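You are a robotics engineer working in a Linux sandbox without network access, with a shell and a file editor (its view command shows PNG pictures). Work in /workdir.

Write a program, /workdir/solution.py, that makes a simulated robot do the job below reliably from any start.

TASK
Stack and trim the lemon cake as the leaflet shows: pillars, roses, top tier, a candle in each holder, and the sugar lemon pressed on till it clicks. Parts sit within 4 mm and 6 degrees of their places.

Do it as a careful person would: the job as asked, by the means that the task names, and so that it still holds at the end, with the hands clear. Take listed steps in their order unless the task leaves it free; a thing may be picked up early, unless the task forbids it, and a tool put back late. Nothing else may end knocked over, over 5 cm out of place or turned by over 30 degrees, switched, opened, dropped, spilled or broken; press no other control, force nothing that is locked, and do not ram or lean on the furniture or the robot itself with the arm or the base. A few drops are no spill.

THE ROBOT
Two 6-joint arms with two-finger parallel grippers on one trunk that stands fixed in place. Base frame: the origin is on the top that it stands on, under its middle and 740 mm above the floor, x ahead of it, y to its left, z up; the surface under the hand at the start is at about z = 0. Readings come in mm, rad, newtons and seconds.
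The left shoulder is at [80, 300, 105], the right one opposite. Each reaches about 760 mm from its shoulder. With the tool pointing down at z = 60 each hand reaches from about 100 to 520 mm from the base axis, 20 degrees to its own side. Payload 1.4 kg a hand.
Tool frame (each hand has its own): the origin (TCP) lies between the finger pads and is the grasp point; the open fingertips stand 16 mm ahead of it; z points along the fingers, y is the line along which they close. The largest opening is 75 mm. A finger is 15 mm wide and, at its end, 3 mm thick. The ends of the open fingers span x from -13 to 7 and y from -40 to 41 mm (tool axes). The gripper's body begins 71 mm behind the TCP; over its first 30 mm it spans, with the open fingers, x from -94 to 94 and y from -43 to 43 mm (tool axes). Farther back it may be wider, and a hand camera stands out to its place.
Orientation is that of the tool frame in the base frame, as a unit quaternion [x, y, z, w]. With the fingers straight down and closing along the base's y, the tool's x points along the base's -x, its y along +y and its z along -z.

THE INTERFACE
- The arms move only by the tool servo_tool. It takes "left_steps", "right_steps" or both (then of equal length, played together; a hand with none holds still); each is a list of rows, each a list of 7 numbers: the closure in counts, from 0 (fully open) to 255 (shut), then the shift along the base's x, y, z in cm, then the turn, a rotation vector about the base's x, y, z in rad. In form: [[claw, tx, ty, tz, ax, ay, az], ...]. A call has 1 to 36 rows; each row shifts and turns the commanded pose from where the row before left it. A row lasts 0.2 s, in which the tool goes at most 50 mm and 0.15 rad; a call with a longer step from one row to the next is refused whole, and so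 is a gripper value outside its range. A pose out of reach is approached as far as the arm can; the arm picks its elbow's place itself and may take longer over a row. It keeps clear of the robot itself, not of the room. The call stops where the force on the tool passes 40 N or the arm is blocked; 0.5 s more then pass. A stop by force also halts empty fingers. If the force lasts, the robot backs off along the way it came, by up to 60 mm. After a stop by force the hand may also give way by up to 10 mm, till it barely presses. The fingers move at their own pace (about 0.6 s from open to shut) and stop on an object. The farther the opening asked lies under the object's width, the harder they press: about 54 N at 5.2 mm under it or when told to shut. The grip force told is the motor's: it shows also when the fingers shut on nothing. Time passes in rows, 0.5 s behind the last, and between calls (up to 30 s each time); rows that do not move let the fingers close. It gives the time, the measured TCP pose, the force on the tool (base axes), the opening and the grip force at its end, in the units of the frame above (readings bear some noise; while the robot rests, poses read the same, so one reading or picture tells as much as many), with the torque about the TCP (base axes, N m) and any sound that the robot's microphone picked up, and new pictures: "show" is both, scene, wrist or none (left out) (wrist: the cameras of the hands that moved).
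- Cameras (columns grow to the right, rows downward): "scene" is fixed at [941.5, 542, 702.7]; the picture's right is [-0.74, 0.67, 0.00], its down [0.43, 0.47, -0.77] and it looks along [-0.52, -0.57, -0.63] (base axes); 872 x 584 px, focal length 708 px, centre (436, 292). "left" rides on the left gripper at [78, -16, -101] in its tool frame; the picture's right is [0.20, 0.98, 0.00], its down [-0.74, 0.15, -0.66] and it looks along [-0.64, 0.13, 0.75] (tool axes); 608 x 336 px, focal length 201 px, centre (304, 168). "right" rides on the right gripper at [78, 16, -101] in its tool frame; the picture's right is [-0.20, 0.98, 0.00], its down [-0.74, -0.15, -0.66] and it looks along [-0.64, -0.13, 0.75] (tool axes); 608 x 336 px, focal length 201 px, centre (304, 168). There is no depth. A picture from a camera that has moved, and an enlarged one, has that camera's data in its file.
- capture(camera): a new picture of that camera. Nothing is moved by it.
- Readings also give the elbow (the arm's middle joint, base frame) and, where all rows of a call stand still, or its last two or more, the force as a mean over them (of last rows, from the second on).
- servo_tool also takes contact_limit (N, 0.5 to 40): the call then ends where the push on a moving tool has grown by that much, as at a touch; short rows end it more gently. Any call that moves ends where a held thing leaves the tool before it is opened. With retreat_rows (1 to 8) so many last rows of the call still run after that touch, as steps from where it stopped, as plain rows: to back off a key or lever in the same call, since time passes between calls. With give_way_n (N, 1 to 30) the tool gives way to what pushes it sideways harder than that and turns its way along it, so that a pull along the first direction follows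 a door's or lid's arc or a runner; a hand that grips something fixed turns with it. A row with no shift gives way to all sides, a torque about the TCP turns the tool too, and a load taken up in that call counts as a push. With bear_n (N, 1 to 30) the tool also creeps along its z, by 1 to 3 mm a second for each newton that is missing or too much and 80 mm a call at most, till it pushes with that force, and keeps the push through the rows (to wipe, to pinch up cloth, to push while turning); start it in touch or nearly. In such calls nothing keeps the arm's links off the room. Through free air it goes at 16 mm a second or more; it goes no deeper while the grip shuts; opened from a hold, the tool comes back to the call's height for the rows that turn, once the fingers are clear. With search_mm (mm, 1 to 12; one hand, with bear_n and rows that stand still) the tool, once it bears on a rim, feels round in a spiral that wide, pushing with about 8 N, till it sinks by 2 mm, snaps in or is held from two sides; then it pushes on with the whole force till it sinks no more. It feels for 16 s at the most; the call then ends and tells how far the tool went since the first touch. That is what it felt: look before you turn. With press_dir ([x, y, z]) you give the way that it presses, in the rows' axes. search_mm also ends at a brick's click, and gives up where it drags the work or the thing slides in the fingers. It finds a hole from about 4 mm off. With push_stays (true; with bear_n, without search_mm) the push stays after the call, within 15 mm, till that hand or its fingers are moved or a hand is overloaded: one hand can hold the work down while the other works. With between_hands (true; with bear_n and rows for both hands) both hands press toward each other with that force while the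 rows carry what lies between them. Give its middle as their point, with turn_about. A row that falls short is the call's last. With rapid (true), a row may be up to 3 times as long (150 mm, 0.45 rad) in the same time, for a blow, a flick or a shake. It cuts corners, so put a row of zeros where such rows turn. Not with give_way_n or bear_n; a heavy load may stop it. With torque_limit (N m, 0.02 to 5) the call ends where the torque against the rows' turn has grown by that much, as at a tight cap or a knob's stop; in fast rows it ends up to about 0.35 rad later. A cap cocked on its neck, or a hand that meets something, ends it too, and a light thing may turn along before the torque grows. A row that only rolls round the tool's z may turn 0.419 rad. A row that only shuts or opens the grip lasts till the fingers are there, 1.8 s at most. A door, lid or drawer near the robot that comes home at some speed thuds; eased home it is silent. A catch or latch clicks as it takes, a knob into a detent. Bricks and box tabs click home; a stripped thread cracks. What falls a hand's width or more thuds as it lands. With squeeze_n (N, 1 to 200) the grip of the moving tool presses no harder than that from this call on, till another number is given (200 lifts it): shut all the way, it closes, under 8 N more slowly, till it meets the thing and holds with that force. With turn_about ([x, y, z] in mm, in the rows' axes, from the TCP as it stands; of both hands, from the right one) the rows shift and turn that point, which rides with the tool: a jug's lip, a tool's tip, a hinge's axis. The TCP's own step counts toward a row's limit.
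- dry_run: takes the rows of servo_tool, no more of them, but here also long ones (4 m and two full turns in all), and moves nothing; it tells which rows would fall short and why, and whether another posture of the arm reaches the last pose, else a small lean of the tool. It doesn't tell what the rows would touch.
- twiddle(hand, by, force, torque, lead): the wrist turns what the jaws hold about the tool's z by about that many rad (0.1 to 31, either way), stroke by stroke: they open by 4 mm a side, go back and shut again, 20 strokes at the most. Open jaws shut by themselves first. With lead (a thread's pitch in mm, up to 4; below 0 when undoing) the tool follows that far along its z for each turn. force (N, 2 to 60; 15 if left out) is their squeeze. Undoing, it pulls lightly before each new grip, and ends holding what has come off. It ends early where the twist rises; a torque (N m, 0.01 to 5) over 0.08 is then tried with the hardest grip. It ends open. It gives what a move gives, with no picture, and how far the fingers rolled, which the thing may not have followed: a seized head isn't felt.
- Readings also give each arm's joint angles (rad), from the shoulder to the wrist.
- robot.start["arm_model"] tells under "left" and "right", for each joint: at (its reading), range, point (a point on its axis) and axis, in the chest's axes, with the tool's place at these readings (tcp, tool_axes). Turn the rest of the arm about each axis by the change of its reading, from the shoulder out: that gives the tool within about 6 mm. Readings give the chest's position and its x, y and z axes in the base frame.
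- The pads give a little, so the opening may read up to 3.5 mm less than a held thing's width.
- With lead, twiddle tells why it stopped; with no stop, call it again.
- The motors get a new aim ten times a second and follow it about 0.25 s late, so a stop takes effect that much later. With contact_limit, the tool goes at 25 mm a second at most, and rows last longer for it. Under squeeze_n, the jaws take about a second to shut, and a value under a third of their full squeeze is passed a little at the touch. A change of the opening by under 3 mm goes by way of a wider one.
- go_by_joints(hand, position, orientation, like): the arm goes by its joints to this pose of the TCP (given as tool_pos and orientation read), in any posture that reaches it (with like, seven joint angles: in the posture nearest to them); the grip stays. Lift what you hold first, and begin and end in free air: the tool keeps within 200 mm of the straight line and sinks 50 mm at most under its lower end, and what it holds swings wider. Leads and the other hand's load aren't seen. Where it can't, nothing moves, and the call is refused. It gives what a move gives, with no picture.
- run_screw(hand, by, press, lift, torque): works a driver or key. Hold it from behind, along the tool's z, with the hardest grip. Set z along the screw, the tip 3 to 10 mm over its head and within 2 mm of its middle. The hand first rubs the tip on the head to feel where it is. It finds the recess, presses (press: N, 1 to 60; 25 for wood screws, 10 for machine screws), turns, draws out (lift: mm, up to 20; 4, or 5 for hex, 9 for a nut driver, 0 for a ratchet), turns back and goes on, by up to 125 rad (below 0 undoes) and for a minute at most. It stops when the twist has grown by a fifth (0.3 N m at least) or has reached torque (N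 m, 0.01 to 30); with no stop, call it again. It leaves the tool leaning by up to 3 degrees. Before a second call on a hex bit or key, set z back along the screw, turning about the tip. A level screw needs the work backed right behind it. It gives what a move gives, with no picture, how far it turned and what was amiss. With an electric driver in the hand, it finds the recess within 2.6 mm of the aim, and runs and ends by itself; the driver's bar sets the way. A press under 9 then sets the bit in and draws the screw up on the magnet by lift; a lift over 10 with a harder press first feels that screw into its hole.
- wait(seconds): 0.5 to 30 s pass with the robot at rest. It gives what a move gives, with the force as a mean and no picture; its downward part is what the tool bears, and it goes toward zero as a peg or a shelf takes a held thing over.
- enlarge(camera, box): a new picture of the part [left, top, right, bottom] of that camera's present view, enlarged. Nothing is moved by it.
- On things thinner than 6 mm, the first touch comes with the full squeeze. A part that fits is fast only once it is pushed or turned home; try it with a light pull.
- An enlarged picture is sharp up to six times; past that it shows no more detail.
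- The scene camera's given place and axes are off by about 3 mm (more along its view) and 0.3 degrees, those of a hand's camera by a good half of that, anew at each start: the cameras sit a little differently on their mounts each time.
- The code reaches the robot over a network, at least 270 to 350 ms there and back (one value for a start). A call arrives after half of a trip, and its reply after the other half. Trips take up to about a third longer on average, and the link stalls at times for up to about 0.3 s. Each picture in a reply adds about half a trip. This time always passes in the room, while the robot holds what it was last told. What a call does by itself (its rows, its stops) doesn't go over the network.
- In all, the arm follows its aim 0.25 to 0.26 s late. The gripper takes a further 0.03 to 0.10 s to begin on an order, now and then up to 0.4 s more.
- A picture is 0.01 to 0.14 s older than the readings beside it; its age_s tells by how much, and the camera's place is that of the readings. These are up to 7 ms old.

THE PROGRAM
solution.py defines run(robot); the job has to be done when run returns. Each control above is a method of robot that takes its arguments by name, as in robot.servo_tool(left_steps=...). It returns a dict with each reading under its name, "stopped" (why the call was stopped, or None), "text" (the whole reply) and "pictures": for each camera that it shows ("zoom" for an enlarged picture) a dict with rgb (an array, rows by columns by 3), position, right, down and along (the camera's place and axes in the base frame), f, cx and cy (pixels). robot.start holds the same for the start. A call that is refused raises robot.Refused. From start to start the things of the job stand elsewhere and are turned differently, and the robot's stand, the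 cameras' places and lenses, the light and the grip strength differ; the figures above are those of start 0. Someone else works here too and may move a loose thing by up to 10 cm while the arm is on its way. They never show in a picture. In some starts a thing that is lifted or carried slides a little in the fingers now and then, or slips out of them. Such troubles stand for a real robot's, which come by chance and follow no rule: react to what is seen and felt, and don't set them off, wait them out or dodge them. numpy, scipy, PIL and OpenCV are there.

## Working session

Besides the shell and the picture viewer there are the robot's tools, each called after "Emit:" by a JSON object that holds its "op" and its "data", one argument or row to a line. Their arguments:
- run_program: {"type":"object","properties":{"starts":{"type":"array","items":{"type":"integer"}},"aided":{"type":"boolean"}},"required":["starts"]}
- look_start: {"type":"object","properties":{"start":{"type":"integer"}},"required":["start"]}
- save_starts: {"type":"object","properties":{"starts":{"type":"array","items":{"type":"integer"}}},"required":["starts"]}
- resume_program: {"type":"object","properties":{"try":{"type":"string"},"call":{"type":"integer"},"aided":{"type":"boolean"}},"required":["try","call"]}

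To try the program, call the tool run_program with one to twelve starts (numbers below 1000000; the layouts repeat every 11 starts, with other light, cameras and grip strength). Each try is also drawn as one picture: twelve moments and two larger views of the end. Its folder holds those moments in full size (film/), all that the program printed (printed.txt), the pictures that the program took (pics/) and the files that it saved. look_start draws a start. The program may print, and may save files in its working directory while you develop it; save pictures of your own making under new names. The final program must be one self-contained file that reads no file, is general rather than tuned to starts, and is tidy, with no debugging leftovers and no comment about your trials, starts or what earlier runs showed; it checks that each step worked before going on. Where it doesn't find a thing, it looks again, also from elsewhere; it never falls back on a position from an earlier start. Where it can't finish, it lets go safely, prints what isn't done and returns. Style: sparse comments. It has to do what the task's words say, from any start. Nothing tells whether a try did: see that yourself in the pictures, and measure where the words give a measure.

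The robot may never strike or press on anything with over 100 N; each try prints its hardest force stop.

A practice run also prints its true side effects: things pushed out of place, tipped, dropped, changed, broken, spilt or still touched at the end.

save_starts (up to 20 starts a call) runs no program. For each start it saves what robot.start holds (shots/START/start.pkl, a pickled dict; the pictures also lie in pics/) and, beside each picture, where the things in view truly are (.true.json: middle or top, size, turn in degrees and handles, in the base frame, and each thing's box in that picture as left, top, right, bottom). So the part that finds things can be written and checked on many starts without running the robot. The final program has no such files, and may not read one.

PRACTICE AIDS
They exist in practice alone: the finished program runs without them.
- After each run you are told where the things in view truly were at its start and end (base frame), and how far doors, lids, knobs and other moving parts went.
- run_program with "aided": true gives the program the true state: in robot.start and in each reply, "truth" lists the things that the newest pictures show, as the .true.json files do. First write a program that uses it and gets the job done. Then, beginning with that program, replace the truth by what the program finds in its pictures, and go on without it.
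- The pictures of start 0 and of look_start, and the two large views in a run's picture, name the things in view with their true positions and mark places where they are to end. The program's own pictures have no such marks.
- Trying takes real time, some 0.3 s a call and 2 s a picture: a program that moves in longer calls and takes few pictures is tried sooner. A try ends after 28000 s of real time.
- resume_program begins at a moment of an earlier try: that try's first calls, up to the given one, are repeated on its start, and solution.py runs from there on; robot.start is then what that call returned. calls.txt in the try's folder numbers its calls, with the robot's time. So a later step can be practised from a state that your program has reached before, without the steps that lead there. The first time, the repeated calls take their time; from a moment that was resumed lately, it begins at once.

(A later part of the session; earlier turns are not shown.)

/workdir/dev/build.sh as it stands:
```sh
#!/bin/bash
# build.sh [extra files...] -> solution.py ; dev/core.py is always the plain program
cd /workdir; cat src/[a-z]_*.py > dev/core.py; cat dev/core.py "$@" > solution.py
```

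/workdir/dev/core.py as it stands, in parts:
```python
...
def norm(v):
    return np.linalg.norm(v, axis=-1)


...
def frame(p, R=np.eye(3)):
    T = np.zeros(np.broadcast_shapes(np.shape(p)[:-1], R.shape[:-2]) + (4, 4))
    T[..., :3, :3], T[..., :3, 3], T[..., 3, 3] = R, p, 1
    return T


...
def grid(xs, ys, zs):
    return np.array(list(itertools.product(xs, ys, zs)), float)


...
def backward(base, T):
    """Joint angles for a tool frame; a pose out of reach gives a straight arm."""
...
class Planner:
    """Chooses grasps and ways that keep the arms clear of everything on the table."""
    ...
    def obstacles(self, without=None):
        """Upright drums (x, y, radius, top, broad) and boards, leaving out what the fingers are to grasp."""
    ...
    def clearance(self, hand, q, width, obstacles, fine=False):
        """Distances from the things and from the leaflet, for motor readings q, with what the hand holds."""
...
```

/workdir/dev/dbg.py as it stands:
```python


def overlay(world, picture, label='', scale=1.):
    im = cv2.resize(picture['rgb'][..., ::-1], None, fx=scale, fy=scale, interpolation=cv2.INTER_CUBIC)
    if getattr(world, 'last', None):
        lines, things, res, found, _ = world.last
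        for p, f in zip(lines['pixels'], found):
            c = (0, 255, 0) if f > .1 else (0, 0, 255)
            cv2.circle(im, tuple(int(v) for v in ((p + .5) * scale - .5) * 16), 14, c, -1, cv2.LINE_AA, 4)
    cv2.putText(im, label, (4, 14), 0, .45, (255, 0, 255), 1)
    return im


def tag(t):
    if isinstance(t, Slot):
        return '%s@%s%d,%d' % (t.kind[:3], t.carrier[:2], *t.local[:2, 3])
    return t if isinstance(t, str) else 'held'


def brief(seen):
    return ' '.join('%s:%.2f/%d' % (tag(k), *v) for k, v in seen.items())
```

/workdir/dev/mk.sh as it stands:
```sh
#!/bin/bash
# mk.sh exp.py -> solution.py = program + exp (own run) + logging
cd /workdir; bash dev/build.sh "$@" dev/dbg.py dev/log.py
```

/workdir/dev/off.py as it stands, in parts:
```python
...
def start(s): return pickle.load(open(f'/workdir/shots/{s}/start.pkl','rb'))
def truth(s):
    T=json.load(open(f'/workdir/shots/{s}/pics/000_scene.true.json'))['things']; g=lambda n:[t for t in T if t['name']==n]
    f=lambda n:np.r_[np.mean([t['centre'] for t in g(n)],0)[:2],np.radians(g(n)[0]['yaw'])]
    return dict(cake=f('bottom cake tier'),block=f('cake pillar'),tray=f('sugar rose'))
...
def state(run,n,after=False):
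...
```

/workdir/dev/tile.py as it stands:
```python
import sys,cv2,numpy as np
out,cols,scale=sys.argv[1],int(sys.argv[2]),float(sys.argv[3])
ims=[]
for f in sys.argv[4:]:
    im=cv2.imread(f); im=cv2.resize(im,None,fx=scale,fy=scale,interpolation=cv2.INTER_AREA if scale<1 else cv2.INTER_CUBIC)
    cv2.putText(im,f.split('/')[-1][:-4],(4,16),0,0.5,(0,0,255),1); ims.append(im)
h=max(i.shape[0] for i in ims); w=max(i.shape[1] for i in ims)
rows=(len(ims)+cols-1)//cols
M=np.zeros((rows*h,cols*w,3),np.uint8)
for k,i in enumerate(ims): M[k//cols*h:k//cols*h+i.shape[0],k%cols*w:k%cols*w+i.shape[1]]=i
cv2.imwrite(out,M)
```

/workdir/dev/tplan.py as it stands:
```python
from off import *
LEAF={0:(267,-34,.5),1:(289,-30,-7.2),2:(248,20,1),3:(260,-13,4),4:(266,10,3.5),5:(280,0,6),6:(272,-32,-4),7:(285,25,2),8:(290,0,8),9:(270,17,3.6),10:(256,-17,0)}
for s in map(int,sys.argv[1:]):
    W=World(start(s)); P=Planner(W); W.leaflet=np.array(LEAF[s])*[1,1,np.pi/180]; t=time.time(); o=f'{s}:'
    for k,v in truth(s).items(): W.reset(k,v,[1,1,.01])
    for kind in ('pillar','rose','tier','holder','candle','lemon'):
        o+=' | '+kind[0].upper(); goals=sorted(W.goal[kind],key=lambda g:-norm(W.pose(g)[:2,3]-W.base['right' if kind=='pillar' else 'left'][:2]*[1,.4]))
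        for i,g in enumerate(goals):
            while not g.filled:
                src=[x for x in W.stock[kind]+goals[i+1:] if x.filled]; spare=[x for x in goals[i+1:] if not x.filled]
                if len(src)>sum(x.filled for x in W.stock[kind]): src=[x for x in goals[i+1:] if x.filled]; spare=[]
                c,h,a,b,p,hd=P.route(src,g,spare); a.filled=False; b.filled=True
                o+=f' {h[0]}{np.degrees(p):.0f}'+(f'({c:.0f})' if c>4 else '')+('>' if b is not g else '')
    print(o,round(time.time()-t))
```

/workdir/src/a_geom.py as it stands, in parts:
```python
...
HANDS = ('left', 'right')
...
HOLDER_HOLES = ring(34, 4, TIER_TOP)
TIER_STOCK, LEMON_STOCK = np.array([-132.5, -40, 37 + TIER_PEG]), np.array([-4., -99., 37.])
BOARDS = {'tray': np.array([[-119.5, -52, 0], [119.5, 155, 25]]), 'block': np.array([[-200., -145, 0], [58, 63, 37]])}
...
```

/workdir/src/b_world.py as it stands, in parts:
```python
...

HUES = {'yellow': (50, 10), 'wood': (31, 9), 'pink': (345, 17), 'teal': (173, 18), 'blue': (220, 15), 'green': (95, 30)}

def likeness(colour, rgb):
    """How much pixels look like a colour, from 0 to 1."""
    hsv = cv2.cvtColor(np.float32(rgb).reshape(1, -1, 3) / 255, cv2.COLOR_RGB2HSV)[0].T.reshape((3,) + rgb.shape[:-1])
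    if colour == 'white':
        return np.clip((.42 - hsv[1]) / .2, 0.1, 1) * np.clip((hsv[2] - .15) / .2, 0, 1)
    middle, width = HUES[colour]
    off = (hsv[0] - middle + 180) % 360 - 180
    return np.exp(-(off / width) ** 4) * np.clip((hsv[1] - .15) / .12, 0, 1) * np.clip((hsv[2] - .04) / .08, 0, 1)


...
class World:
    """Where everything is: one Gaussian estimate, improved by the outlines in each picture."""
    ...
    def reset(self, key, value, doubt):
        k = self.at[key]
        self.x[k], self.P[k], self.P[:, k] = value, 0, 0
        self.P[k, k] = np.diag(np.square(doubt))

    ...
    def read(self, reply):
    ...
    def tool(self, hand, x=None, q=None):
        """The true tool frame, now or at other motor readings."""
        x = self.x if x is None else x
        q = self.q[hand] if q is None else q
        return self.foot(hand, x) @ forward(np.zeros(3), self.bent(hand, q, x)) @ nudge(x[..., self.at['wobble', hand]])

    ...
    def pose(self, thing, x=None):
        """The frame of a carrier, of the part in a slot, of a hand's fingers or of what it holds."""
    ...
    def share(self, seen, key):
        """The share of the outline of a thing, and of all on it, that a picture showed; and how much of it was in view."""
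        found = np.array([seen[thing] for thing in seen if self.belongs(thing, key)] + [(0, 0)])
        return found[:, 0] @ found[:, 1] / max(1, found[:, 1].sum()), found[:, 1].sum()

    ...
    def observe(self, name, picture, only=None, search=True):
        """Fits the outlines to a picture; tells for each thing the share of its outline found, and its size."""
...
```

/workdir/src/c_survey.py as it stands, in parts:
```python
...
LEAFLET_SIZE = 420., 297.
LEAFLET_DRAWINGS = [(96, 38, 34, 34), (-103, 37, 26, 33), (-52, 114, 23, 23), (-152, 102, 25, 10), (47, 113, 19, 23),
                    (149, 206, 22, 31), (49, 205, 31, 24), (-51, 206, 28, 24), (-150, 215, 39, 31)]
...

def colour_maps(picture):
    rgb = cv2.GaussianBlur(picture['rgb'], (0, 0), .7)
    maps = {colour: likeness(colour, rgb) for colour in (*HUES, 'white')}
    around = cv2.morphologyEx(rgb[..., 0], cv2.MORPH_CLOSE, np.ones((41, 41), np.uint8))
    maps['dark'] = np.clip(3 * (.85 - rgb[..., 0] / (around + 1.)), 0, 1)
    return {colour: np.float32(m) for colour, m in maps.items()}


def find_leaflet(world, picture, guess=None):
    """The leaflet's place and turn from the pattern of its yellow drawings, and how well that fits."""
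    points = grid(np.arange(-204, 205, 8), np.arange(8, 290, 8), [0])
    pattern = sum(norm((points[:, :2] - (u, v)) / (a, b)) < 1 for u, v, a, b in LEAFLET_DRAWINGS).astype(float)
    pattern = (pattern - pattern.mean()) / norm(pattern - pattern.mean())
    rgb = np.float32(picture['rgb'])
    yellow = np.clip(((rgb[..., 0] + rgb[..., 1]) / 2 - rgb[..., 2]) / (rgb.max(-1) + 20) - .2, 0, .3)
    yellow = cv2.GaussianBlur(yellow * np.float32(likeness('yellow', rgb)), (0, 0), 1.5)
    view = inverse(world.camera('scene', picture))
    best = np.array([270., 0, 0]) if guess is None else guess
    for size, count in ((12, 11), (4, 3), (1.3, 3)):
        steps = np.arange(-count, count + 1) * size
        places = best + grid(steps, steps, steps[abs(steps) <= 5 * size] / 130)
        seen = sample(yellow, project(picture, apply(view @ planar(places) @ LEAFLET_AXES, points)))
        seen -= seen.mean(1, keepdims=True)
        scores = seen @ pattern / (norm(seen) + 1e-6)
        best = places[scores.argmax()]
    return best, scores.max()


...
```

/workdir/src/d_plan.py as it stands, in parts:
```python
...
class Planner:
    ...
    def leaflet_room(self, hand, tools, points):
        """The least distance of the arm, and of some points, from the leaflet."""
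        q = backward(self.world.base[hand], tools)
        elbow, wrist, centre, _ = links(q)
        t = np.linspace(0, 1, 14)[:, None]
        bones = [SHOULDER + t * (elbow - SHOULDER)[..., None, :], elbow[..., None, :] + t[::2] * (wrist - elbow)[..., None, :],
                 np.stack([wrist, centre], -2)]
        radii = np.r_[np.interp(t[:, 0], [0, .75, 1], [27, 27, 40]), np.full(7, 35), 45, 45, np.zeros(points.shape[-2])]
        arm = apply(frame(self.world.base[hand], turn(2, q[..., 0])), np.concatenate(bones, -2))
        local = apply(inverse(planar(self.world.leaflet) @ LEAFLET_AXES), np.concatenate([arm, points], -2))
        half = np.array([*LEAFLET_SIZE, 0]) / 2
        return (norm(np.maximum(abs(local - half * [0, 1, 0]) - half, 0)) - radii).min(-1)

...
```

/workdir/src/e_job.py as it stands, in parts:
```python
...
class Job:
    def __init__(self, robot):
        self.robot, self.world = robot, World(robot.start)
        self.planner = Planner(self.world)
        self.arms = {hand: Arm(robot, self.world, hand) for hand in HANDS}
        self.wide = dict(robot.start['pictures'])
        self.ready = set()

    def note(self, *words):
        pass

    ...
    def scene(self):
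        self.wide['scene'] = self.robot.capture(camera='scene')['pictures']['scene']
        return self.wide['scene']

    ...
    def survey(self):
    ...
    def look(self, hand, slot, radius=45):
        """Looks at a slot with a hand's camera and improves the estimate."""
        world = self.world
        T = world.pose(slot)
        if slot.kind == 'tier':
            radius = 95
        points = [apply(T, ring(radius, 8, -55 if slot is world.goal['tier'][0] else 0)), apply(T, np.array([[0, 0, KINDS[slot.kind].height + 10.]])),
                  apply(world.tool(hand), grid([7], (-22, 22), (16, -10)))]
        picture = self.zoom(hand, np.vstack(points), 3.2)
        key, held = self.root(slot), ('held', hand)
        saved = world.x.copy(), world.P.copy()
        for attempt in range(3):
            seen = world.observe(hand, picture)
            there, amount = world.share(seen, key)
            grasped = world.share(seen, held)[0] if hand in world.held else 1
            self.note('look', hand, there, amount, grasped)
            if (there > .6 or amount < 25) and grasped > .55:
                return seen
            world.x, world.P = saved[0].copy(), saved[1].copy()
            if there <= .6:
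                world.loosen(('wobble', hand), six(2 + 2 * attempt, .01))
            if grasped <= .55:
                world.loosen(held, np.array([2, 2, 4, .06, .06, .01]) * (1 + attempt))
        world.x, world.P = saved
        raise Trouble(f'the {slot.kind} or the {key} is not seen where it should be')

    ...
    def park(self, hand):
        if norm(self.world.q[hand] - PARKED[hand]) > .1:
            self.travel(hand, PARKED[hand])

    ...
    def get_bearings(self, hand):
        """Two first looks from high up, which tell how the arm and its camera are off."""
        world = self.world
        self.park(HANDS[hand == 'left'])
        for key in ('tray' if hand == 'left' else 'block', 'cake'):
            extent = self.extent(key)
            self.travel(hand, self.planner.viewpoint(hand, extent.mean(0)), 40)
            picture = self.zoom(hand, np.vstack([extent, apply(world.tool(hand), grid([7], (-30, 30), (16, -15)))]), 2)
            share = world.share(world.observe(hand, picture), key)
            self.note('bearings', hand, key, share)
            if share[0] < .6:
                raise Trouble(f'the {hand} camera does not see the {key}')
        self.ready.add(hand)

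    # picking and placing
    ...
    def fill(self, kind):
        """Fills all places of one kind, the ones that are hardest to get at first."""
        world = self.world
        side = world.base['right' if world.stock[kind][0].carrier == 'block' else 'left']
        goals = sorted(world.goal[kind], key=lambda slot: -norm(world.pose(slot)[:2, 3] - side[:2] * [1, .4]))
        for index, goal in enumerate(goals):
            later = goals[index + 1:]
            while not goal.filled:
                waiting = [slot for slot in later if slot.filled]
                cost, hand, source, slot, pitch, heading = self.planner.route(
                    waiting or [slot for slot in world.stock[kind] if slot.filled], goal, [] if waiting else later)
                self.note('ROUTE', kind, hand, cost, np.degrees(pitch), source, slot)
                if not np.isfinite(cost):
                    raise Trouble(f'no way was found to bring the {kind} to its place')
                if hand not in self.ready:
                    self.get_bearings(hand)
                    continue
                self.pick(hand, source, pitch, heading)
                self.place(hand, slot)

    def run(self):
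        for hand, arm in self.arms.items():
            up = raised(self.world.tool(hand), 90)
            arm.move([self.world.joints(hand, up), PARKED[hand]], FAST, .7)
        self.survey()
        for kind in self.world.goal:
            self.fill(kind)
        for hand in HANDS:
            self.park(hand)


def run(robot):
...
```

View /workdir/v/b.png

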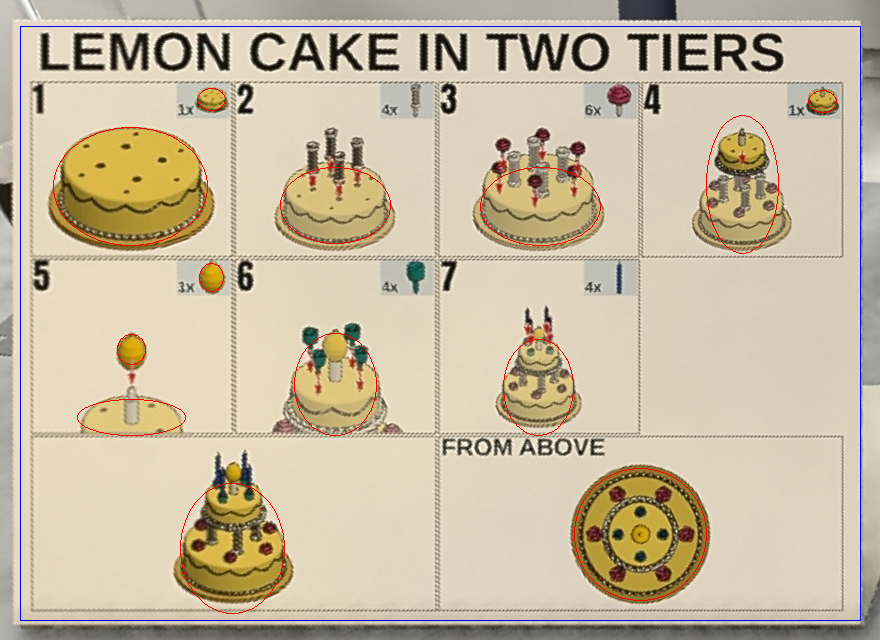

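```bash
cd /workdir && python - <<'EOF'
p='src/c_survey.py'; s=open(p).read()
a=s.index("LEAFLET_DRAWINGS ="); b=s.index("def colour_maps")
s=s[:a]+'''LEAFLET_DRAWINGS = [(-154, 216, 40, 30, 1), (100, 43, 34, 34, 1), (-103, 27, 28, 21, 1), (-103, 58, 14, 12, 1),
                    (150, 235, 12, 9, 1), (150, 198, 24, 18, .4), (50, 207, 31, 21, .4), (-52, 207, 29, 20, .4),
                    (49, 108, 20, 15, .4), (-52, 113, 23, 20, .4), (-153, 101, 27, 9, .4)]
LEAFLET_AXES = frame([0, 0, 3], np.array([[0, 1, 0], [-.5, 0, .866], [.866, 0, .5]]).T)


'''+s[b:]
s=s.replace("points = grid(np.arange(-204, 205, 8), np.arange(8, 290, 8), [0])","points = grid(np.arange(-204, 205, 7), np.arange(8, 290, 7), [0])")
s=s.replace("pattern = sum(norm((points[:, :2] - (u, v)) / (a, b)) < 1 for u, v, a, b in LEAFLET_DRAWINGS).astype(float)","pattern = np.max([depth * np.clip(.5 + b / 6 * (1 - norm((points[:, :2] - (u, v)) / (a, b))), 0, 1)\n                      for u, v, a, b, depth in LEAFLET_DRAWINGS], 0)")
s=s.replace("np.array([270., 0, 0])","np.array([280., 0, 0])")
open(p,'w').write(s)
EOF
bash dev/build.sh; cd dev; cat > t.py <<'EOF'
from off import *
R={}
for s in range(20):
    S=start(s); w=World(S); T=truth(s); p=S['pictures']['scene']; raw=find_leaflet(w,p)[0]
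    for k in T: w.reset(k,T[k],[.3,.3,.004])
    w.reset('lemon',[7,-1.3,0],[1,1,.01]); w.observe('scene',p); t=time.time(); L,sc=find_leaflet(w,p); R[s]=L*[1,1,57.3],sc,(raw-L)[:2]
print(time.time()-t)
for s in range(11): print(s,*[ '%s %.2f %s |'%(R[k][0].round(1),R[k][1],R[k][2].round()) for k in (s,s+11) if k in R])
w,name,pic,args=state('013_start5',9,True); p=Planner(w); w.leaflet=R[5][0]/[1,1,57.3]
q=np.array([-0.74,0.56,0.96,1.03,-0.02,-0.02]); print(p.clearance('left',q[None],40,p.obstacles()),backward(w.base['left'],w.tool('left',q=q)))
EOF
python t.py
```

```text
1.2762441635131836
0 [266.6 -30.7  -1.8] 0.91 [ 7. -3.] | [269.4 -21.3  -2.3] 0.63 [-3.  8.] |
1 [290.6 -30.7  -9.4] 0.92 [4. 1.] | [292.  -29.3  -8.8] 0.92 [8. 7.] |
2 [250.7  21.3   0. ] 0.90 [ 1. -3.] | [249.3  14.6   0. ] 0.92 [1. 5.] |
3 [258.7 -17.4   2.3] 0.66 [4. 0.] | [253.3 -28.    1.8] 0.90 [13. 15.] |
4 [272.    2.7   3. ] 0.88 [-1.  3.] | [272.    1.3   3.5] 0.69 [ 0. 12.] |
5 [282.7  -9.3   3.5] 0.87 [-4. -4.] | [286.6   0.    4.7] 0.90 [3. 5.] |
6 [282.7 -34.7  -5.9] 0.92 [-4.  1.] | [277.4 -38.7  -5.9] 0.90 [-1.  8.] |
7 [292.   17.4   1.2] 0.73 [-1. -1.] | [294.7  17.3   1.8] 0.72 [7. 3.] |
8 [293.4   4.    6.5] 0.69 [ 8. -4.] | [293.4  -4.    5.9] 0.91 [ 1. -1.] |
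9 [276.    6.7   2.4] 0.64 [-3.  5.] |
10 [260.  -12.   -1.8] 0.72 [ 0. -4.] |
(array([167.71], dtype=float32), array([9.29])) [-0.78  0.51  1.03  0.95  0.01 -0.02]
```

```bash
cd /workdir && python - <<'EOF'
p='src/d_plan.py'; s=open(p).read()
s=s.replace("np.interp(t[:, 0], [0, .75, 1], [27, 27, 40])","np.interp(t[:, 0], [.62, .76, 1], [27, 38, 42])")
open(p,'w').write(s)
p='dev/tplan.py'; s=open(p).read().split('\n')
s[1]="LEAF={0:(270,-28,-2),1:(294,-30,-9),2:(253,18,0),3:(258,-24,2),4:(275,2,3.2),5:(289,-7,4.5),6:(283,-36,-6),7:(296,17,1.5),8:(296,-2,6),9:(279,7,2.4),10:(263,-12,-1.8)}"
open(p,'w').write('\n'.join(s))
EOF
bash dev/build.sh; cat dev/tplan.py; cd dev; (python tplan.py 0 1 2 3 4 5 > /tmp/p0.txt & python tplan.py 6 7 8 9 10 > /tmp/p1.txt; wait); cat /tmp/p0.txt /tmp/p1.txt
```

```text
from off import *
LEAF={0:(270,-28,-2),1:(294,-30,-9),2:(253,18,0),3:(258,-24,2),4:(275,2,3.2),5:(289,-7,4.5),6:(283,-36,-6),7:(296,17,1.5),8:(296,-2,6),9:(279,7,2.4),10:(263,-12,-1.8)}
for s in map(int,sys.argv[1:]):
    W=World(start(s)); P=Planner(W); W.leaflet=np.array(LEAF[s])*[1,1,np.pi/180]; t=time.time(); o=f'{s}:'
    for k,v in truth(s).items(): W.reset(k,v,[1,1,.01])
    for kind in ('pillar','rose','tier','holder','candle','lemon'):
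        o+=' | '+kind[0].upper(); goals=sorted(W.goal[kind],key=lambda g:-norm(W.pose(g)[:2,3]-W.base['right' if kind=='pillar' else 'left'][:2]*[1,.4]))
        for i,g in enumerate(goals):
            while not g.filled:
                src=[x for x in W.stock[kind]+goals[i+1:] if x.filled]; spare=[x for x in goals[i+1:] if not x.filled]
                if len(src)>sum(x.filled for x in W.stock[kind]): src=[x for x in goals[i+1:] if x.filled]; spare=[]
                c,h,a,b,p,hd=P.route(src,g,spare); a.filled=False; b.filled=True
                o+=f' {h[0]}{np.degrees(p):.0f}'+(f'({c:.0f})' if c>4 else '')+('>' if b is not g else '')
    print(o,round(time.time()-t))
0: | P r50(7)> l40 r50 r65(5) r45 | R l50(17) l40(9) l45(6)> r45 l25 l45 l30 | T r55 | H l55 l55 l35 l35 | C l45 l45 l40 l40 | L r60(7) 56
1: | P l55 r60 r55(7)> l35 r55 | R l50(9) l50(16) l25 l55 l30 l30 | T r70(8) | H l45 l35 l45 l30 | C l50 l40 l45 l35 | L r65(11) 52
2: | P l60(5) r50 r50(6)> l25 r50 | R l15 l20 l25 l30 l25(4) l25 | T r60 | H l25 l25 l30 l25 | C l30 l25 l30 l25 | L r60(7) 54
3: | P r65(6) r50 r45(6)> l30 r45 | R l40(8) l45(9) l30 l40(5) l30 l30 | T r55 | H l45 l40 l45 l35 | C l50 l45 l45 l40 | L r60(7) 57
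4: | P r45 r30 r50 r35 | R l55(21)> r55(14) l35(22)> r70(17) l55(7)> r35 l30 l55 l35 | T r45 | H l45(6)> r45 l45(6)> r45 l45 l45 | C l55 l55 l45 l45 | L r55(6) 73
5: | P r50 r40 r40 r30 | R l40(20)> r60(15) l40(23)> r70(17) l40(6)> r45 l35 l40(6)> r45 l40 | T r40 | H l50(7)> r50 l50(7)> r35 l45 l50 | C l60 l60(6) l50 l55 | L r55(6) 69
6: | P r55 r45 r50 r40 | R l30(25)> r60(20) l55(14) l40(9)> r35 l25 l40(4) l30 | T r50 | H l50 l55 l35 l40 | C l50 l50 l40 l40 | L r60(6) 66
7: | P r45 r30 r40 r25 | R l50(16)> r40(11) l-50(22) l45(6)> r40 l50 l45(6)> r40 l45 | T r40 | H l55(10)> r55 l55(8)> r35 l55 l55(9) | C l60(8)> r45 l60(8)> r40 l55 l60 | L r55(6) 83
8: | P r45 r35 r35 r25 | R l40(19)> r50(16) l35(19)> l70(14) l40(6)> r35 l35 l40(6)> r40 l40 | T r40 | H l55(4) l45(6)> r50 l45 l50 | C l60 l60(5) l50 l50 | L r45(6) 67
9: | P r40 r55 r35 r40 | R l30(19)> l70(14) l45(6)> r40 l55(12) l45(6)> r40 l30 l45 | T r45 | H l50 l40(6)> r50 l40 l50 | C l50 l60 l45 l50 | L r55(6) 76
10: | P l65(6) r50 r65(5) r45 | R l20(5) l15 l30 l25 l25 l25 | T r55 | H l30 l35 l25 l30 | C l30 l35 l30 l30 | L r60(7) 56
```

```bash
cd /workdir && python - <<'EOF'
p='src/e_job.py'; s=open(p).read()
s=s.replace('''                if hand not in self.ready:
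                    self.get_bearings(hand)
                    continue
''','')
s=s.replace("        self.ready.add(hand)\n","").replace("        self.ready = set()\n","")
s=s.replace('''        self.survey()
        for kind''','''        self.survey()
        for hand in HANDS:
            self.get_bearings(hand)
        self.park('right')
        self.world.leaflet = find_leaflet(self.world, self.scene())[0]
        self.note('leaflet', self.world.leaflet)
        for kind''')
open(p,'w').write(s)
p='src/b_world.py'; s=open(p).read()
s=s.replace("np.array([-4., -99., 37.])","np.array([3., -100.3, 37.])")
open(p,'w').write(s)
p='src/a_geom.py'; s=open(p).read()
s=s.replace("np.array([-4., -99., 37.])","np.array([3., -100.3, 37.])")
open(p,'w').write(s)
EOF
bash dev/mk.sh
```

```text
(no output)
```

Emit:
{"op": "run_program", "data": {
  "starts": [2,3,5]
}}

```text
start 2: the program ran to its end; ended at 273 s after 144 calls; force stops 0; side effects: ck rose1 is still touched; picture: runs/014_start2/film.png
truly, at the start (base frame, mm): bottom cake tier middle [397.0, 141.0, 33.0], turned 87.0 degrees; cake pillar middle [400.0, -131.0, 49.0], turned 105.0 degrees; cake pillar middle [386.0, -78.0, 49.0], turned 105.0 degrees; cake pillar middle [342.0, -146.0, 49.0], turned 105.0 degrees; cake pillar middle [328.0, -93.0, 49.0], turned 105.0 degrees; sugar rose middle [467.0, 341.0, 25.0], turned 80.0 degrees; sugar rose middle [479.0, 410.0, 25.0], turned 80.0 degrees; sugar rose middle [491.0, 479.0, 25.0], turned 80.0 degrees; sugar rose middle [418.0, 349.0, 25.0], turned 80.0 degrees; sugar rose middle [430.0, 418.0, 25.0], turned 80.0 degrees; sugar rose middle [441.0, 487.0, 25.0], turned 80.0 degrees; top cake tier middle [437.0, -230.0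, 82.0], turned 105.0 degrees; candle holder middle [364.0, 346.0, 22.0], turned 80.0 degrees; cake candle middle [314.0, 354.0, 38.0], turned 80.0 degrees; candle holder middle [373.0, 400.0, 22.0], turned 80.0 degrees; cake candle middle [323.0, 408.0, 38.0], turned 80.0 degrees
truly, at the end (base frame, mm): bottom cake tier middle [397.0, 141.0, 33.0], turned 87.0 degrees; cake pillar middle [371.0, 171.0, 79.0], turned -133.0 degrees; cake pillar middle [424.0, 112.0, 79.0], turned 179.0 degrees; cake pillar middle [426.0, 168.0, 79.0], turned 100.0 degrees; cake pillar middle [368.0, 115.0, 79.0], turned 82.0 degrees; sugar rose middle [467.0, 341.0, 25.0], turned 80.0 degrees; sugar rose middle [459.0, 173.0, 67.0], turned 79.0 degrees; sugar rose middle [491.0, 479.0, 25.0], turned 80.0 degrees; sugar rose middle [418.0, 349.0, 25.0], turned 80.0 degrees; sugar rose middle [441.0, 487.0, 25.0], turned 80.0 degrees; top cake tier middle [437.0, -230.0, 82.0], turned 105.0 degrees; candle holder middle [364.0, 346.0, 22.0], turned 80.0 degrees; cake candle middle [314.0, 354.0, 38.0], turned 80.0 degrees; candle holder middle [373.0, 400.0, 22.0], turned 80.0 degrees; cake candle middle [323.0, 408.0, 38.0], turned 80.0 degrees; cake candle middle [333.0, 462.0, 38.0], turned 80.0 degrees
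Not finished: the rose or the cake is not seen where it should be
real 641 s

start 3: the program ran to its end; ended at 288 s after 157 calls; force stops 0; side effects: ck base is still touched; ck rose3 is still touched; picture: runs/014_start3/film.png
truly, at the start (base frame, mm): bottom cake tier middle [474.0, -37.0, 33.0], turned 63.0 degrees; cake pillar middle [424.0, -320.0, 49.0], turned 82.0 degrees; cake pillar middle [432.0, -266.0, 49.0], turned 82.0 degrees; cake pillar middle [365.0, -312.0, 49.0], turned 82.0 degrees; cake pillar middle [372.0, -257.0, 49.0], turned 82.0 degrees; sugar rose middle [520.0, 182.0, 25.0], turned 82.0 degrees; sugar rose middle [529.0, 251.0, 25.0], turned 82.0 degrees; sugar rose middle [539.0, 321.0, 25.0], turned 82.0 degrees; sugar rose middle [470.0, 189.0, 25.0], turned 82.0 degrees; sugar rose middle [480.0, 258.0, 25.0], turned 82.0 degrees; sugar rose middle [490.0, 328.0, 25.0], turned 82.0 degrees; top cake tier middle [419.0, -426.0, 82.0], turned 82.0 degrees; candle holder middle [416.0, 184.0, 22.0], turned 82.0 degrees; cake candle middle [366.0, 191.0, 38.0], turned 82.0 degrees; candle holder middle [424.0, 238.0, 22.0], turned 82.0 degrees; cake candle middle [374.0, 245.0, 38.0], turned 82.0 degrees
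truly, at the end (base frame, mm): bottom cake tier middle [474.0, -37.0, 33.0], turned 63.0 degrees; cake pillar middle [461.0, 1.0, 79.0], turned -161.0 degrees; cake pillar middle [486.0, -75.0, 79.0], turned -175.0 degrees; cake pillar middle [436.0, -49.0, 79.0], turned -177.0 degrees; cake pillar middle [512.0, -24.0, 79.0], turned -157.0 degrees; sugar rose middle [520.0, 182.0, 25.0], turned 82.0 degrees; sugar rose middle [529.0, 251.0, 25.0], turned 82.0 degrees; sugar rose middle [539.0, 321.0, 25.0], turned 82.0 degrees; sugar rose middle [544.0, -33.0, 66.0], turned 79.0 degrees; sugar rose middle [480.0, 258.0, 25.0], turned 82.0 degrees; sugar rose middle [490.0, 328.0, 25.0], turned 82.0 degrees; top cake tier middle [419.0, -426.0, 82.0], turned 82.0 degrees; candle holder middle [416.0, 184.0, 22.0], turned 82.0 degrees; cake candle middle [366.0, 191.0, 38.0], turned 82.0 degrees; candle holder middle [424.0, 238.0, 22.0], turned 82.0 degrees; cake candle middle [374.0, 245.0, 38.0], turned 82.0 degrees
Not finished: the rose or the cake is not seen where it should be
real 683 s

start 5: the program ran to its end; ended at 296 s after 167 calls; force stops 0; side effects: ck rose4 is still touched; picture: runs/014_start5/film.png
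truly, at the start (base frame, mm): bottom cake tier middle [487.0, -89.0, 33.0], turned 75.0 degrees; cake pillar middle [461.0, -340.0, 49.0], turned 92.0 degrees; cake pillar middle [459.0, -285.0, 49.0], turned 92.0 degrees; cake pillar middle [401.0, -343.0, 49.0], turned 92.0 degrees; cake pillar middle [399.0, -288.0, 49.0], turned 92.0 degrees; sugar rose middle [517.0, 211.0, 25.0], turned 77.0 degrees; sugar rose middle [532.0, 279.0, 25.0], turned 77.0 degrees; sugar rose middle [548.0, 347.0, 25.0], turned 77.0 degrees; sugar rose middle [468.0, 222.0, 25.0], turned 77.0 degrees; sugar rose middle [484.0, 290.0, 25.0], turned 77.0 degrees; sugar rose middle [499.0, 358.0, 25.0], turned 77.0 degrees; top cake tier middle [475.0, -445.0, 82.0], turned 92.0 degrees; candle holder middle [414.0, 221.0, 22.0], turned 77.0 degrees; cake candle middle [365.0, 232.0, 38.0], turned 77.0 degrees; candle holder middle [426.0, 275.0, 22.0], turned 77.0 degrees; cake candle middle [377.0, 286.0, 38.0], turned 77.0 degrees
truly, at the end (base frame, mm): bottom cake tier middle [488.0, -89.0, 33.0], turned 75.0 degrees; cake pillar middle [522.0, -68.0, 79.0], turned 138.0 degrees; cake pillar middle [508.0, -123.0, 79.0], turned 86.0 degrees; cake pillar middle [467.0, -54.0, 79.0], turned 75.0 degrees; cake pillar middle [453.0, -109.0, 79.0], turned 53.0 degrees; sugar rose middle [517.0, 211.0, 25.0], turned 77.0 degrees; sugar rose middle [532.0, 279.0, 25.0], turned 77.0 degrees; sugar rose middle [548.0, 347.0, 25.0], turned 77.0 degrees; sugar rose middle [468.0, 222.0, 25.0], turned 77.0 degrees; sugar rose middle [538.0, -138.0, 68.0], turned 109.0 degrees; sugar rose middle [499.0, 358.0, 25.0], turned 77.0 degrees; top cake tier middle [475.0, -445.0, 82.0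], turned 92.0 degrees; candle holder middle [414.0, 221.0, 22.0], turned 77.0 degrees; cake candle middle [365.0, 232.0, 38.0], turned 77.0 degrees; candle holder middle [426.0, 275.0, 22.0], turned 77.0 degrees; cake candle middle [377.0, 286.0, 38.0], turned 77.0 degrees
Not finished: the rose or the cake is not seen where it should be
real 693 s
```

```bash
cd /workdir && for s in 2 3 5; do tail -14 runs/014_start$s/log.txt; echo; done; grep -h -E "hover|entered|seated|at grasp|REPLY|leaflet" runs/014_start3/log.txt | cut -c1-60 | paste - - | head -30;  python dev/tile.py v/a.png 2 1 $(for s in 2 3 5; do ls runs/014_start$s/o*.jpg | tail -4 | head -2; done)
```

```text
 137   264   obs 46 left 1.8
 137   264 look left 0.89 154.00 0.95
 137   264 hover [0.25 0.14 5.2 ]
 141   268   obs 47 left 3.4
 141   268 look left 0.89 148.00 0.88
 141   268 hover [0.19 0.04 0.68]
 142   271 entered [-0.14  0.09 -1.23] [ 2.  -0.1  0. ]
 143   273 seated [ 0.19 -0.12  0.28] [0.  0.4 0.1]
 144   273   obs 48 left 4.5
 144   273 look left 0.86 137.00 0.35
 144   273   obs 49 left 4.5
 144   273 look left 0.86 137.00 0.35
 144   273   obs 50 left 4.5
 144   273 look left 0.85 137.00 0.38

 150   280   obs 50 left 2.4
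 150   280 look left 0.89 176.00 0.65
 150   280 hover [-1.04 -1.03  6.75]
 154   284   obs 51 left 1.7
 154   284 look left 0.92 165.00 0.65
 154   284 hover [-0.37 -0.27  0.2 ]
 155   286 entered [-1.03  0.37 -2.27] [-3.6  2.4 -1.3]
 156   287 seated [-0.43  0.14  0.79] [ 1.5 -2.   2.2]
 157   287   obs 52 left 3.1
 157   287 look left 0.96 120.00 0.39
 157   287   obs 53 left 3.2
 157   287 look left 0.96 120.00 0.44
 157   287   obs 54 left 3.4
 157   287 look left 0.97 119.00 0.29

 159   286   obs 56 right 2.4
 159   286 look right 0.88 203.00 0.89
 159   286 hover [-0.01 -0.3   4.11]
 163   290   obs 57 right 3.2
 163   290 look right 0.87 189.00 0.84
 163   290 hover [-0.26  0.22  0.37]
 165   293 entered [-0.16 -0.43  0.1 ] [ 1.7 -0.9 -0.1]
 166   295 seated [-0.07 -0.43  1.45] [-0.1 -0.6 -0.4]
 167   295   obs 58 right 2.9
 167   295 look right 0.91 146.00 0.54
 167   295   obs 59 right 2.9
 167   295 look right 0.91 146.00 0.53
 167   295   obs 60 right 2.9
 167   295 look right 0.91 146.00 0.53

  19    42 leaflet [260.   -20.     0.04]	  24    55 at grasp [-0.33  0.03 -0.51]
  32    70 hover [-1.38  0.47  5.37]	  34    72 hover [-1.42  1.53 -0.03]
  38    76 hover [ 0.2  -0.23 -0.68]	  39    78 entered [ 0.03 -0.62  0.03] [-0.1 -0.1 -0.2]
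  40    80 seated [ 0.54 -0.1   1.29] [1.2 0.  0.8]	  52   103 at grasp [0.52 0.52 0.7 ]
  60   119 hover [-0.93  0.17  2.34]	  64   123 hover [0.02 0.15 0.59]
  65   125 entered [-0.13  0.47  1.27] [-1.   0.2  0.6]	  66   128 seated [-0.35 -0.15  0.38] [ 0.7 -0.5 -0.4]
  80   151 at grasp [ 0.18 -0.26  0.05]	  88   168 hover [ 2.1  -2.48  7.57]
  92   172 hover [ 0.96  0.23 -0.58]	  96   176 hover [-0.88  0.32 -0.37]
  98   178 hover [-0.86  0.28 -0.32]	 102   182 hover [0.06 0.68 0.54]
 103   184 entered [0.18 0.52 1.42] [-0.6  0.   0.7]	 104   187 seated [ 0.36 -0.08  1.39] [-0.5 -0.8 -0.1]
 114   205 at grasp [-0.3   0.48  0.94]	 122   220 hover [-2.96 -1.55  3.33]
 126   224 hover [ 0.32 -0.01 -0.15]	 127   226 entered [ 0.43 -0.24  1.17] [1.9 1.7 1.4]
 128   229 seated [-0.79 -0.39  1.03] [ 0.2 -0.9  0.4]	 142   267 at grasp [-0.11  0.27  0.2 ]
 150   280 hover [-1.04 -1.03  6.75]	 154   284 hover [-0.37 -0.27  0.2 ]
 155   286 entered [-1.03  0.37 -2.27] [-3.6  2.4 -1.3]	 156   287 seated [-0.43  0.14  0.79] [ 1.5 -2.   2.2]
```

View /workdir/v/a.png

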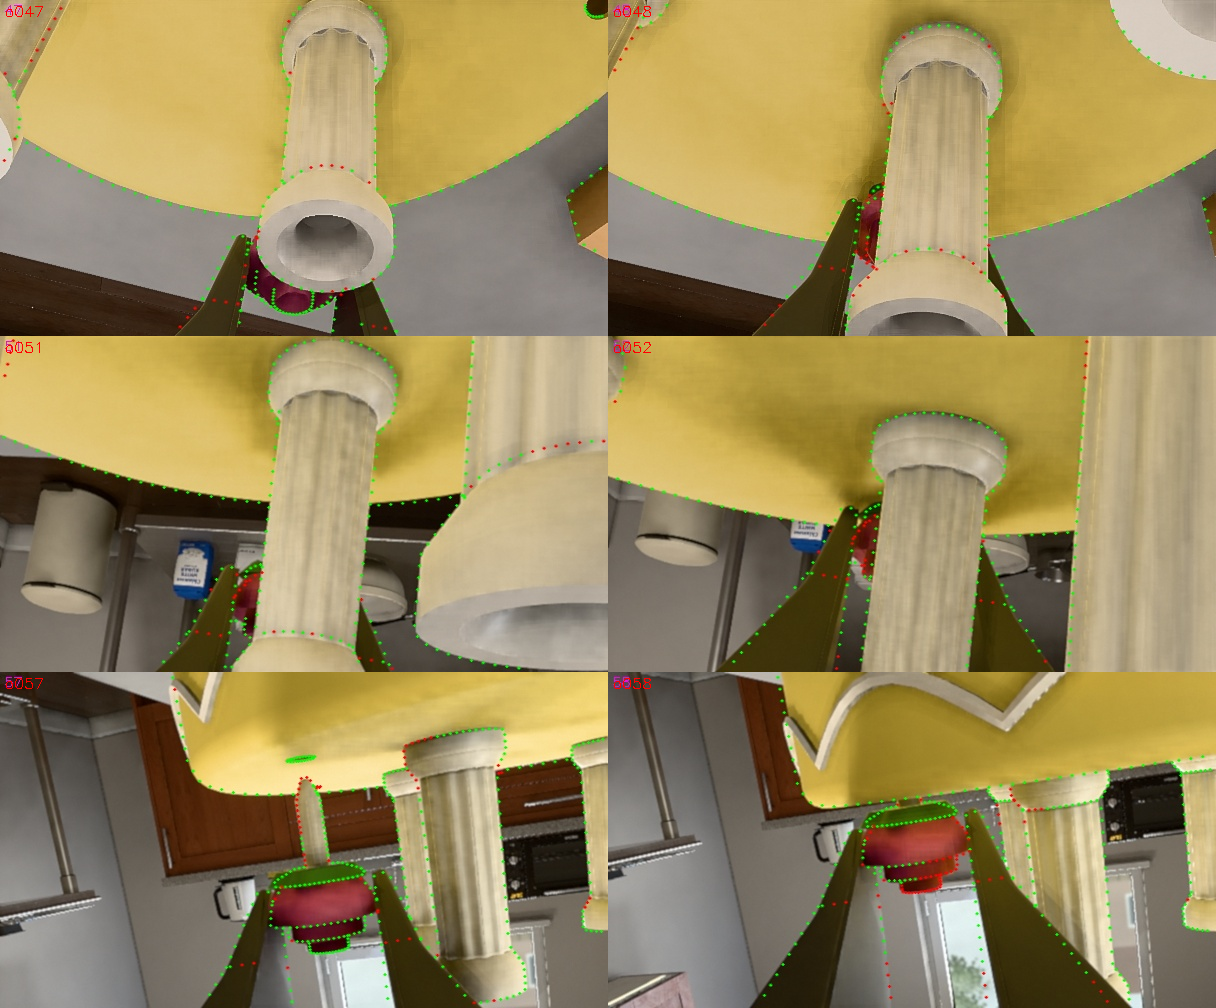

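```bash
cd /workdir && python - <<'EOF'
p='src/b_world.py'; s=open(p).read()
s=s.replace("'pink': (345, 17), 'teal': (173, 18), 'blue': (220, 15), 'green': (95, 30)","'pink': (350, 26), 'teal': (162, 32), 'blue': (215, 24), 'green': (90, 30)")
s=s.replace("np.clip((.42 - hsv[1]) / .2, 0.1, 1)","np.interp(hsv[1], [.2, .42, .7], [1, .25, .1])")
open(p,'w').write(s)
p='src/e_job.py'; s=open(p).read()
s=s.replace("grasped = world.share(seen, held)[0] if hand in world.held else 1","grasped, visible = world.share(seen, held)\n            grasped = grasped if visible > 40 else 1")
s=s.replace("self.note('look', hand, there, amount, grasped)","self.note('look', hand, there, amount, grasped, visible)")
s=s.replace("grasped > .55","grasped > .45").replace("grasped <= .55","grasped <= .45")
open(p,'w').write(s)
EOF
cat > dev/skip.py <<'EOF'

_fill = Job.fill
def _f(self, kind):
    if kind == 'rose' and self.world.pose('cake')[1, 3] > -65: return
    _fill(self, kind)
Job.fill = _f
EOF
bash dev/mk.sh dev/skip.py
```

```text
(no output)
```

Emit:
{"op": "run_program", "data": {
  "starts": [2,4,5,12]
}}

```text
start 2: the program ran to its end; ended at 156 s after 75 calls; force stops 0; side effects: none; picture: runs/015_start2/film.png
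truly, at the start (base frame, mm): bottom cake tier middle [397.0, 141.0, 33.0], turned 87.0 degrees; cake pillar middle [400.0, -131.0, 49.0], turned 105.0 degrees; cake pillar middle [386.0, -78.0, 49.0], turned 105.0 degrees; cake pillar middle [342.0, -146.0, 49.0], turned 105.0 degrees; cake pillar middle [328.0, -93.0, 49.0], turned 105.0 degrees; sugar rose middle [467.0, 341.0, 25.0], turned 80.0 degrees; sugar rose middle [479.0, 410.0, 25.0], turned 80.0 degrees; sugar rose middle [491.0, 479.0, 25.0], turned 80.0 degrees; sugar rose middle [418.0, 349.0, 25.0], turned 80.0 degrees; sugar rose middle [430.0, 418.0, 25.0], turned 80.0 degrees; sugar rose middle [441.0, 487.0, 25.0], turned 80.0 degrees; top cake tier middle [437.0, -230.0, 82.0], turned 105.0 degrees; candle holder middle [364.0, 346.0, 22.0], turned 80.0 degrees; cake candle middle [314.0, 354.0, 38.0], turned 80.0 degrees; candle holder middle [373.0, 400.0, 22.0], turned 80.0 degrees; cake candle middle [323.0, 408.0, 38.0], turned 80.0 degrees
truly, at the end (base frame, mm): bottom cake tier middle [397.0, 141.0, 33.0], turned 87.0 degrees; cake pillar middle [400.0, -131.0, 49.0], turned 105.0 degrees; cake pillar middle [424.0, 112.0, 79.0], turned 179.0 degrees; cake pillar middle [427.0, 168.0, 79.0], turned 102.0 degrees; cake pillar middle [328.0, -93.0, 49.0], turned 105.0 degrees; sugar rose middle [467.0, 341.0, 25.0], turned 80.0 degrees; sugar rose middle [479.0, 410.0, 25.0], turned 80.0 degrees; sugar rose middle [491.0, 479.0, 25.0], turned 80.0 degrees; sugar rose middle [418.0, 349.0, 25.0], turned 80.0 degrees; sugar rose middle [430.0, 418.0, 25.0], turned 80.0 degrees; sugar rose middle [441.0, 487.0, 25.0], turned 80.0 degrees; top cake tier middle [432.0, -200.0,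 82.0], turned 97.0 degrees; candle holder middle [364.0, 346.0, 22.0], turned 80.0 degrees; cake candle middle [314.0, 354.0, 38.0], turned 80.0 degrees; candle holder middle [373.0, 400.0, 22.0], turned 80.0 degrees; cake candle middle [323.0, 408.0, 38.0], turned 80.0 degrees
Not finished: the pillar or the block is not seen where it should be
real 334 s

start 4: the program ran to its end; ended at 815 s after 484 calls; force stops 0; side effects: none; picture: runs/015_start4/film.png
truly, at the start (base frame, mm): bottom cake tier middle [489.0, -43.0, 33.0], turned 73.0 degrees; cake pillar middle [427.0, -294.0, 49.0], turned 101.0 degrees; cake pillar middle [417.0, -240.0, 49.0], turned 101.0 degrees; cake pillar middle [368.0, -306.0, 49.0], turned 101.0 degrees; cake pillar middle [358.0, -252.0, 49.0], turned 101.0 degrees; sugar rose middle [539.0, 196.0, 25.0], turned 101.0 degrees; sugar rose middle [526.0, 265.0, 25.0], turned 101.0 degrees; sugar rose middle [513.0, 334.0, 25.0], turned 101.0 degrees; sugar rose middle [490.0, 187.0, 25.0], turned 101.0 degrees; sugar rose middle [477.0, 256.0, 25.0], turned 101.0 degrees; sugar rose middle [464.0, 325.0, 25.0], turned 101.0 degrees; top cake tier middle [456.0, -396.0, 82.0], turned 101.0 degrees; candle holder middle [440.0, 165.0, 22.0], turned 101.0 degrees; cake candle middle [391.0, 156.0, 38.0], turned 101.0 degrees; candle holder middle [430.0, 219.0, 22.0], turned 101.0 degrees; cake candle middle [380.0, 210.0, 38.0], turned 101.0 degrees
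truly, at the end (base frame, mm): bottom cake tier middle [489.0, -42.0, 33.0], turned 73.0 degrees; cake pillar middle [525.0, -24.0, 79.0], turned 108.0 degrees; cake pillar middle [508.0, -77.0, 79.0], turned 166.0 degrees; sugar rose middle [539.0, 196.0, 25.0], turned 101.0 degrees; sugar rose middle [526.0, 265.0, 25.0], turned 101.0 degrees; sugar rose middle [513.0, 334.0, 25.0], turned 101.0 degrees; sugar rose middle [490.0, 187.0, 25.0], turned 101.0 degrees; sugar rose middle [477.0, 256.0, 25.0], turned 101.0 degrees; sugar rose middle [464.0, 325.0, 25.0], turned 101.0 degrees; top cake tier middle [490.0, -42.0, 159.0], turned 164.0 degrees; candle holder middle [522.0, -52.0, 164.0], turned 128.0 degrees; cake candle middle [521.0, -52.0, 200.0], turned 11.0 degrees; candle holder middle [480.0, -74.0, 164.0], turned 90.0 degrees; cake candle middle [480.0, -75.0, 200.0], turned -6.0 degrees; candle holder middle [499.0, -10.0, 164.0], turned 119.0 degrees; cake candle middle [498.0, -10.0, 200.0], turned 123.0 degrees
real 1913 s

start 5: the program ran to its end; ended at 1251 s after 744 calls; force stops 0; side effects: ck lemon is still touched; picture: runs/015_start5/film.png
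truly, at the start (base frame, mm): bottom cake tier middle [487.0, -89.0, 33.0], turned 75.0 degrees; cake pillar middle [461.0, -340.0, 49.0], turned 92.0 degrees; cake pillar middle [459.0, -285.0, 49.0], turned 92.0 degrees; cake pillar middle [401.0, -343.0, 49.0], turned 92.0 degrees; cake pillar middle [399.0, -288.0, 49.0], turned 92.0 degrees; sugar rose middle [517.0, 211.0, 25.0], turned 77.0 degrees; sugar rose middle [532.0, 279.0, 25.0], turned 77.0 degrees; sugar rose middle [548.0, 347.0, 25.0], turned 77.0 degrees; sugar rose middle [468.0, 222.0, 25.0], turned 77.0 degrees; sugar rose middle [484.0, 290.0, 25.0], turned 77.0 degrees; sugar rose middle [499.0, 358.0, 25.0], turned 77.0 degrees; top cake tier middle [475.0, -445.0, 82.0], turned 92.0 degrees; candle holder middle [414.0, 221.0, 22.0], turned 77.0 degrees; cake candle middle [365.0, 232.0, 38.0], turned 77.0 degrees; candle holder middle [426.0, 275.0, 22.0], turned 77.0 degrees; cake candle middle [377.0, 286.0, 38.0], turned 77.0 degrees
truly, at the end (base frame, mm): bottom cake tier middle [488.0, -88.0, 33.0], turned 75.0 degrees; cake pillar middle [522.0, -69.0, 79.0], turned 90.0 degrees; cake pillar middle [508.0, -123.0, 79.0], turned 86.0 degrees; cake pillar middle [467.0, -54.0, 79.0], turned 69.0 degrees; sugar rose middle [439.0, -40.0, 66.0], turned 30.0 degrees; sugar rose middle [421.0, -107.0, 66.0], turned 20.0 degrees; sugar rose middle [506.0, -21.0, 66.0], turned 26.0 degrees; sugar rose middle [470.0, -156.0, 66.0], turned 75.0 degrees; sugar rose middle [538.0, -138.0, 66.0], turned 109.0 degrees; sugar rose middle [556.0, -70.0, 66.0], turned 126.0 degrees; top cake tier middle [488.0, -88.0, 159.0], turned 166.0 degrees; candle holder middle [496.0, -55.0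, 164.0], turned -32.0 degrees; cake candle middle [455.0, -79.0, 200.0], turned 90.0 degrees; candle holder middle [455.0, -79.0, 164.0], turned -35.0 degrees; cake candle middle [496.0, -55.0, 200.0], turned 95.0 degrees; candle holder middle [480.0, -122.0, 164.0], turned 21.0 degrees
Not finished: the lemon does not go in
real 2890 s

start 12: the program ran to its end; ended at 790 s after 482 calls; force stops 0; side effects: none; picture: runs/015_start12/film.png
truly, at the start (base frame, mm): bottom cake tier middle [501.0, 70.0, 33.0], turned 79.0 degrees; cake pillar middle [448.0, -232.0, 49.0], turned 92.0 degrees; cake pillar middle [446.0, -177.0, 49.0], turned 92.0 degrees; cake pillar middle [388.0, -234.0, 49.0], turned 92.0 degrees; cake pillar middle [386.0, -179.0, 49.0], turned 92.0 degrees; sugar rose middle [514.0, 294.0, 25.0], turned 81.0 degrees; sugar rose middle [525.0, 363.0, 25.0], turned 81.0 degrees; sugar rose middle [537.0, 432.0, 25.0], turned 81.0 degrees; sugar rose middle [465.0, 302.0, 25.0], turned 81.0 degrees; sugar rose middle [476.0, 371.0, 25.0], turned 81.0 degrees; sugar rose middle [487.0, 440.0, 25.0], turned 81.0 degrees; top cake tier middle [461.0, -337.0, 82.0], turned 92.0 degrees; candle holder middle [410.0, 299.0, 22.0], turned 81.0 degrees; cake candle middle [361.0, 307.0, 38.0], turned 81.0 degrees; candle holder middle [419.0, 353.0, 22.0], turned 81.0 degrees; cake candle middle [370.0, 361.0, 38.0], turned 81.0 degrees
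truly, at the end (base frame, mm): bottom cake tier middle [501.0, 70.0, 33.0], turned 79.0 degrees; cake pillar middle [479.0, 103.0, 79.0], turned 108.0 degrees; cake pillar middle [535.0, 92.0, 79.0], turned 120.0 degrees; sugar rose middle [514.0, 294.0, 25.0], turned 81.0 degrees; sugar rose middle [525.0, 363.0, 25.0], turned 81.0 degrees; sugar rose middle [537.0, 432.0, 25.0], turned 81.0 degrees; sugar rose middle [465.0, 302.0, 25.0], turned 81.0 degrees; sugar rose middle [476.0, 371.0, 25.0], turned 81.0 degrees; sugar rose middle [487.0, 440.0, 25.0], turned 81.0 degrees; top cake tier middle [501.0, 70.0, 159.0], turned -102.0 degrees; candle holder middle [468.0, 77.0, 164.0], turned -3.0 degrees; cake candle middle [468.0, 77.0, 200.0], turned -26.0 degrees; candle holder middle [494.0, 37.0, 164.0], turned -1.0 degrees; cake candle middle [494.0, 37.0, 200.0], turned -33.0 degrees; candle holder middle [508.0, 103.0, 164.0], turned 54.0 degrees; cake candle middle [508.0, 103.0, 200.0], turned -29.0 degrees
real 1843 s
```

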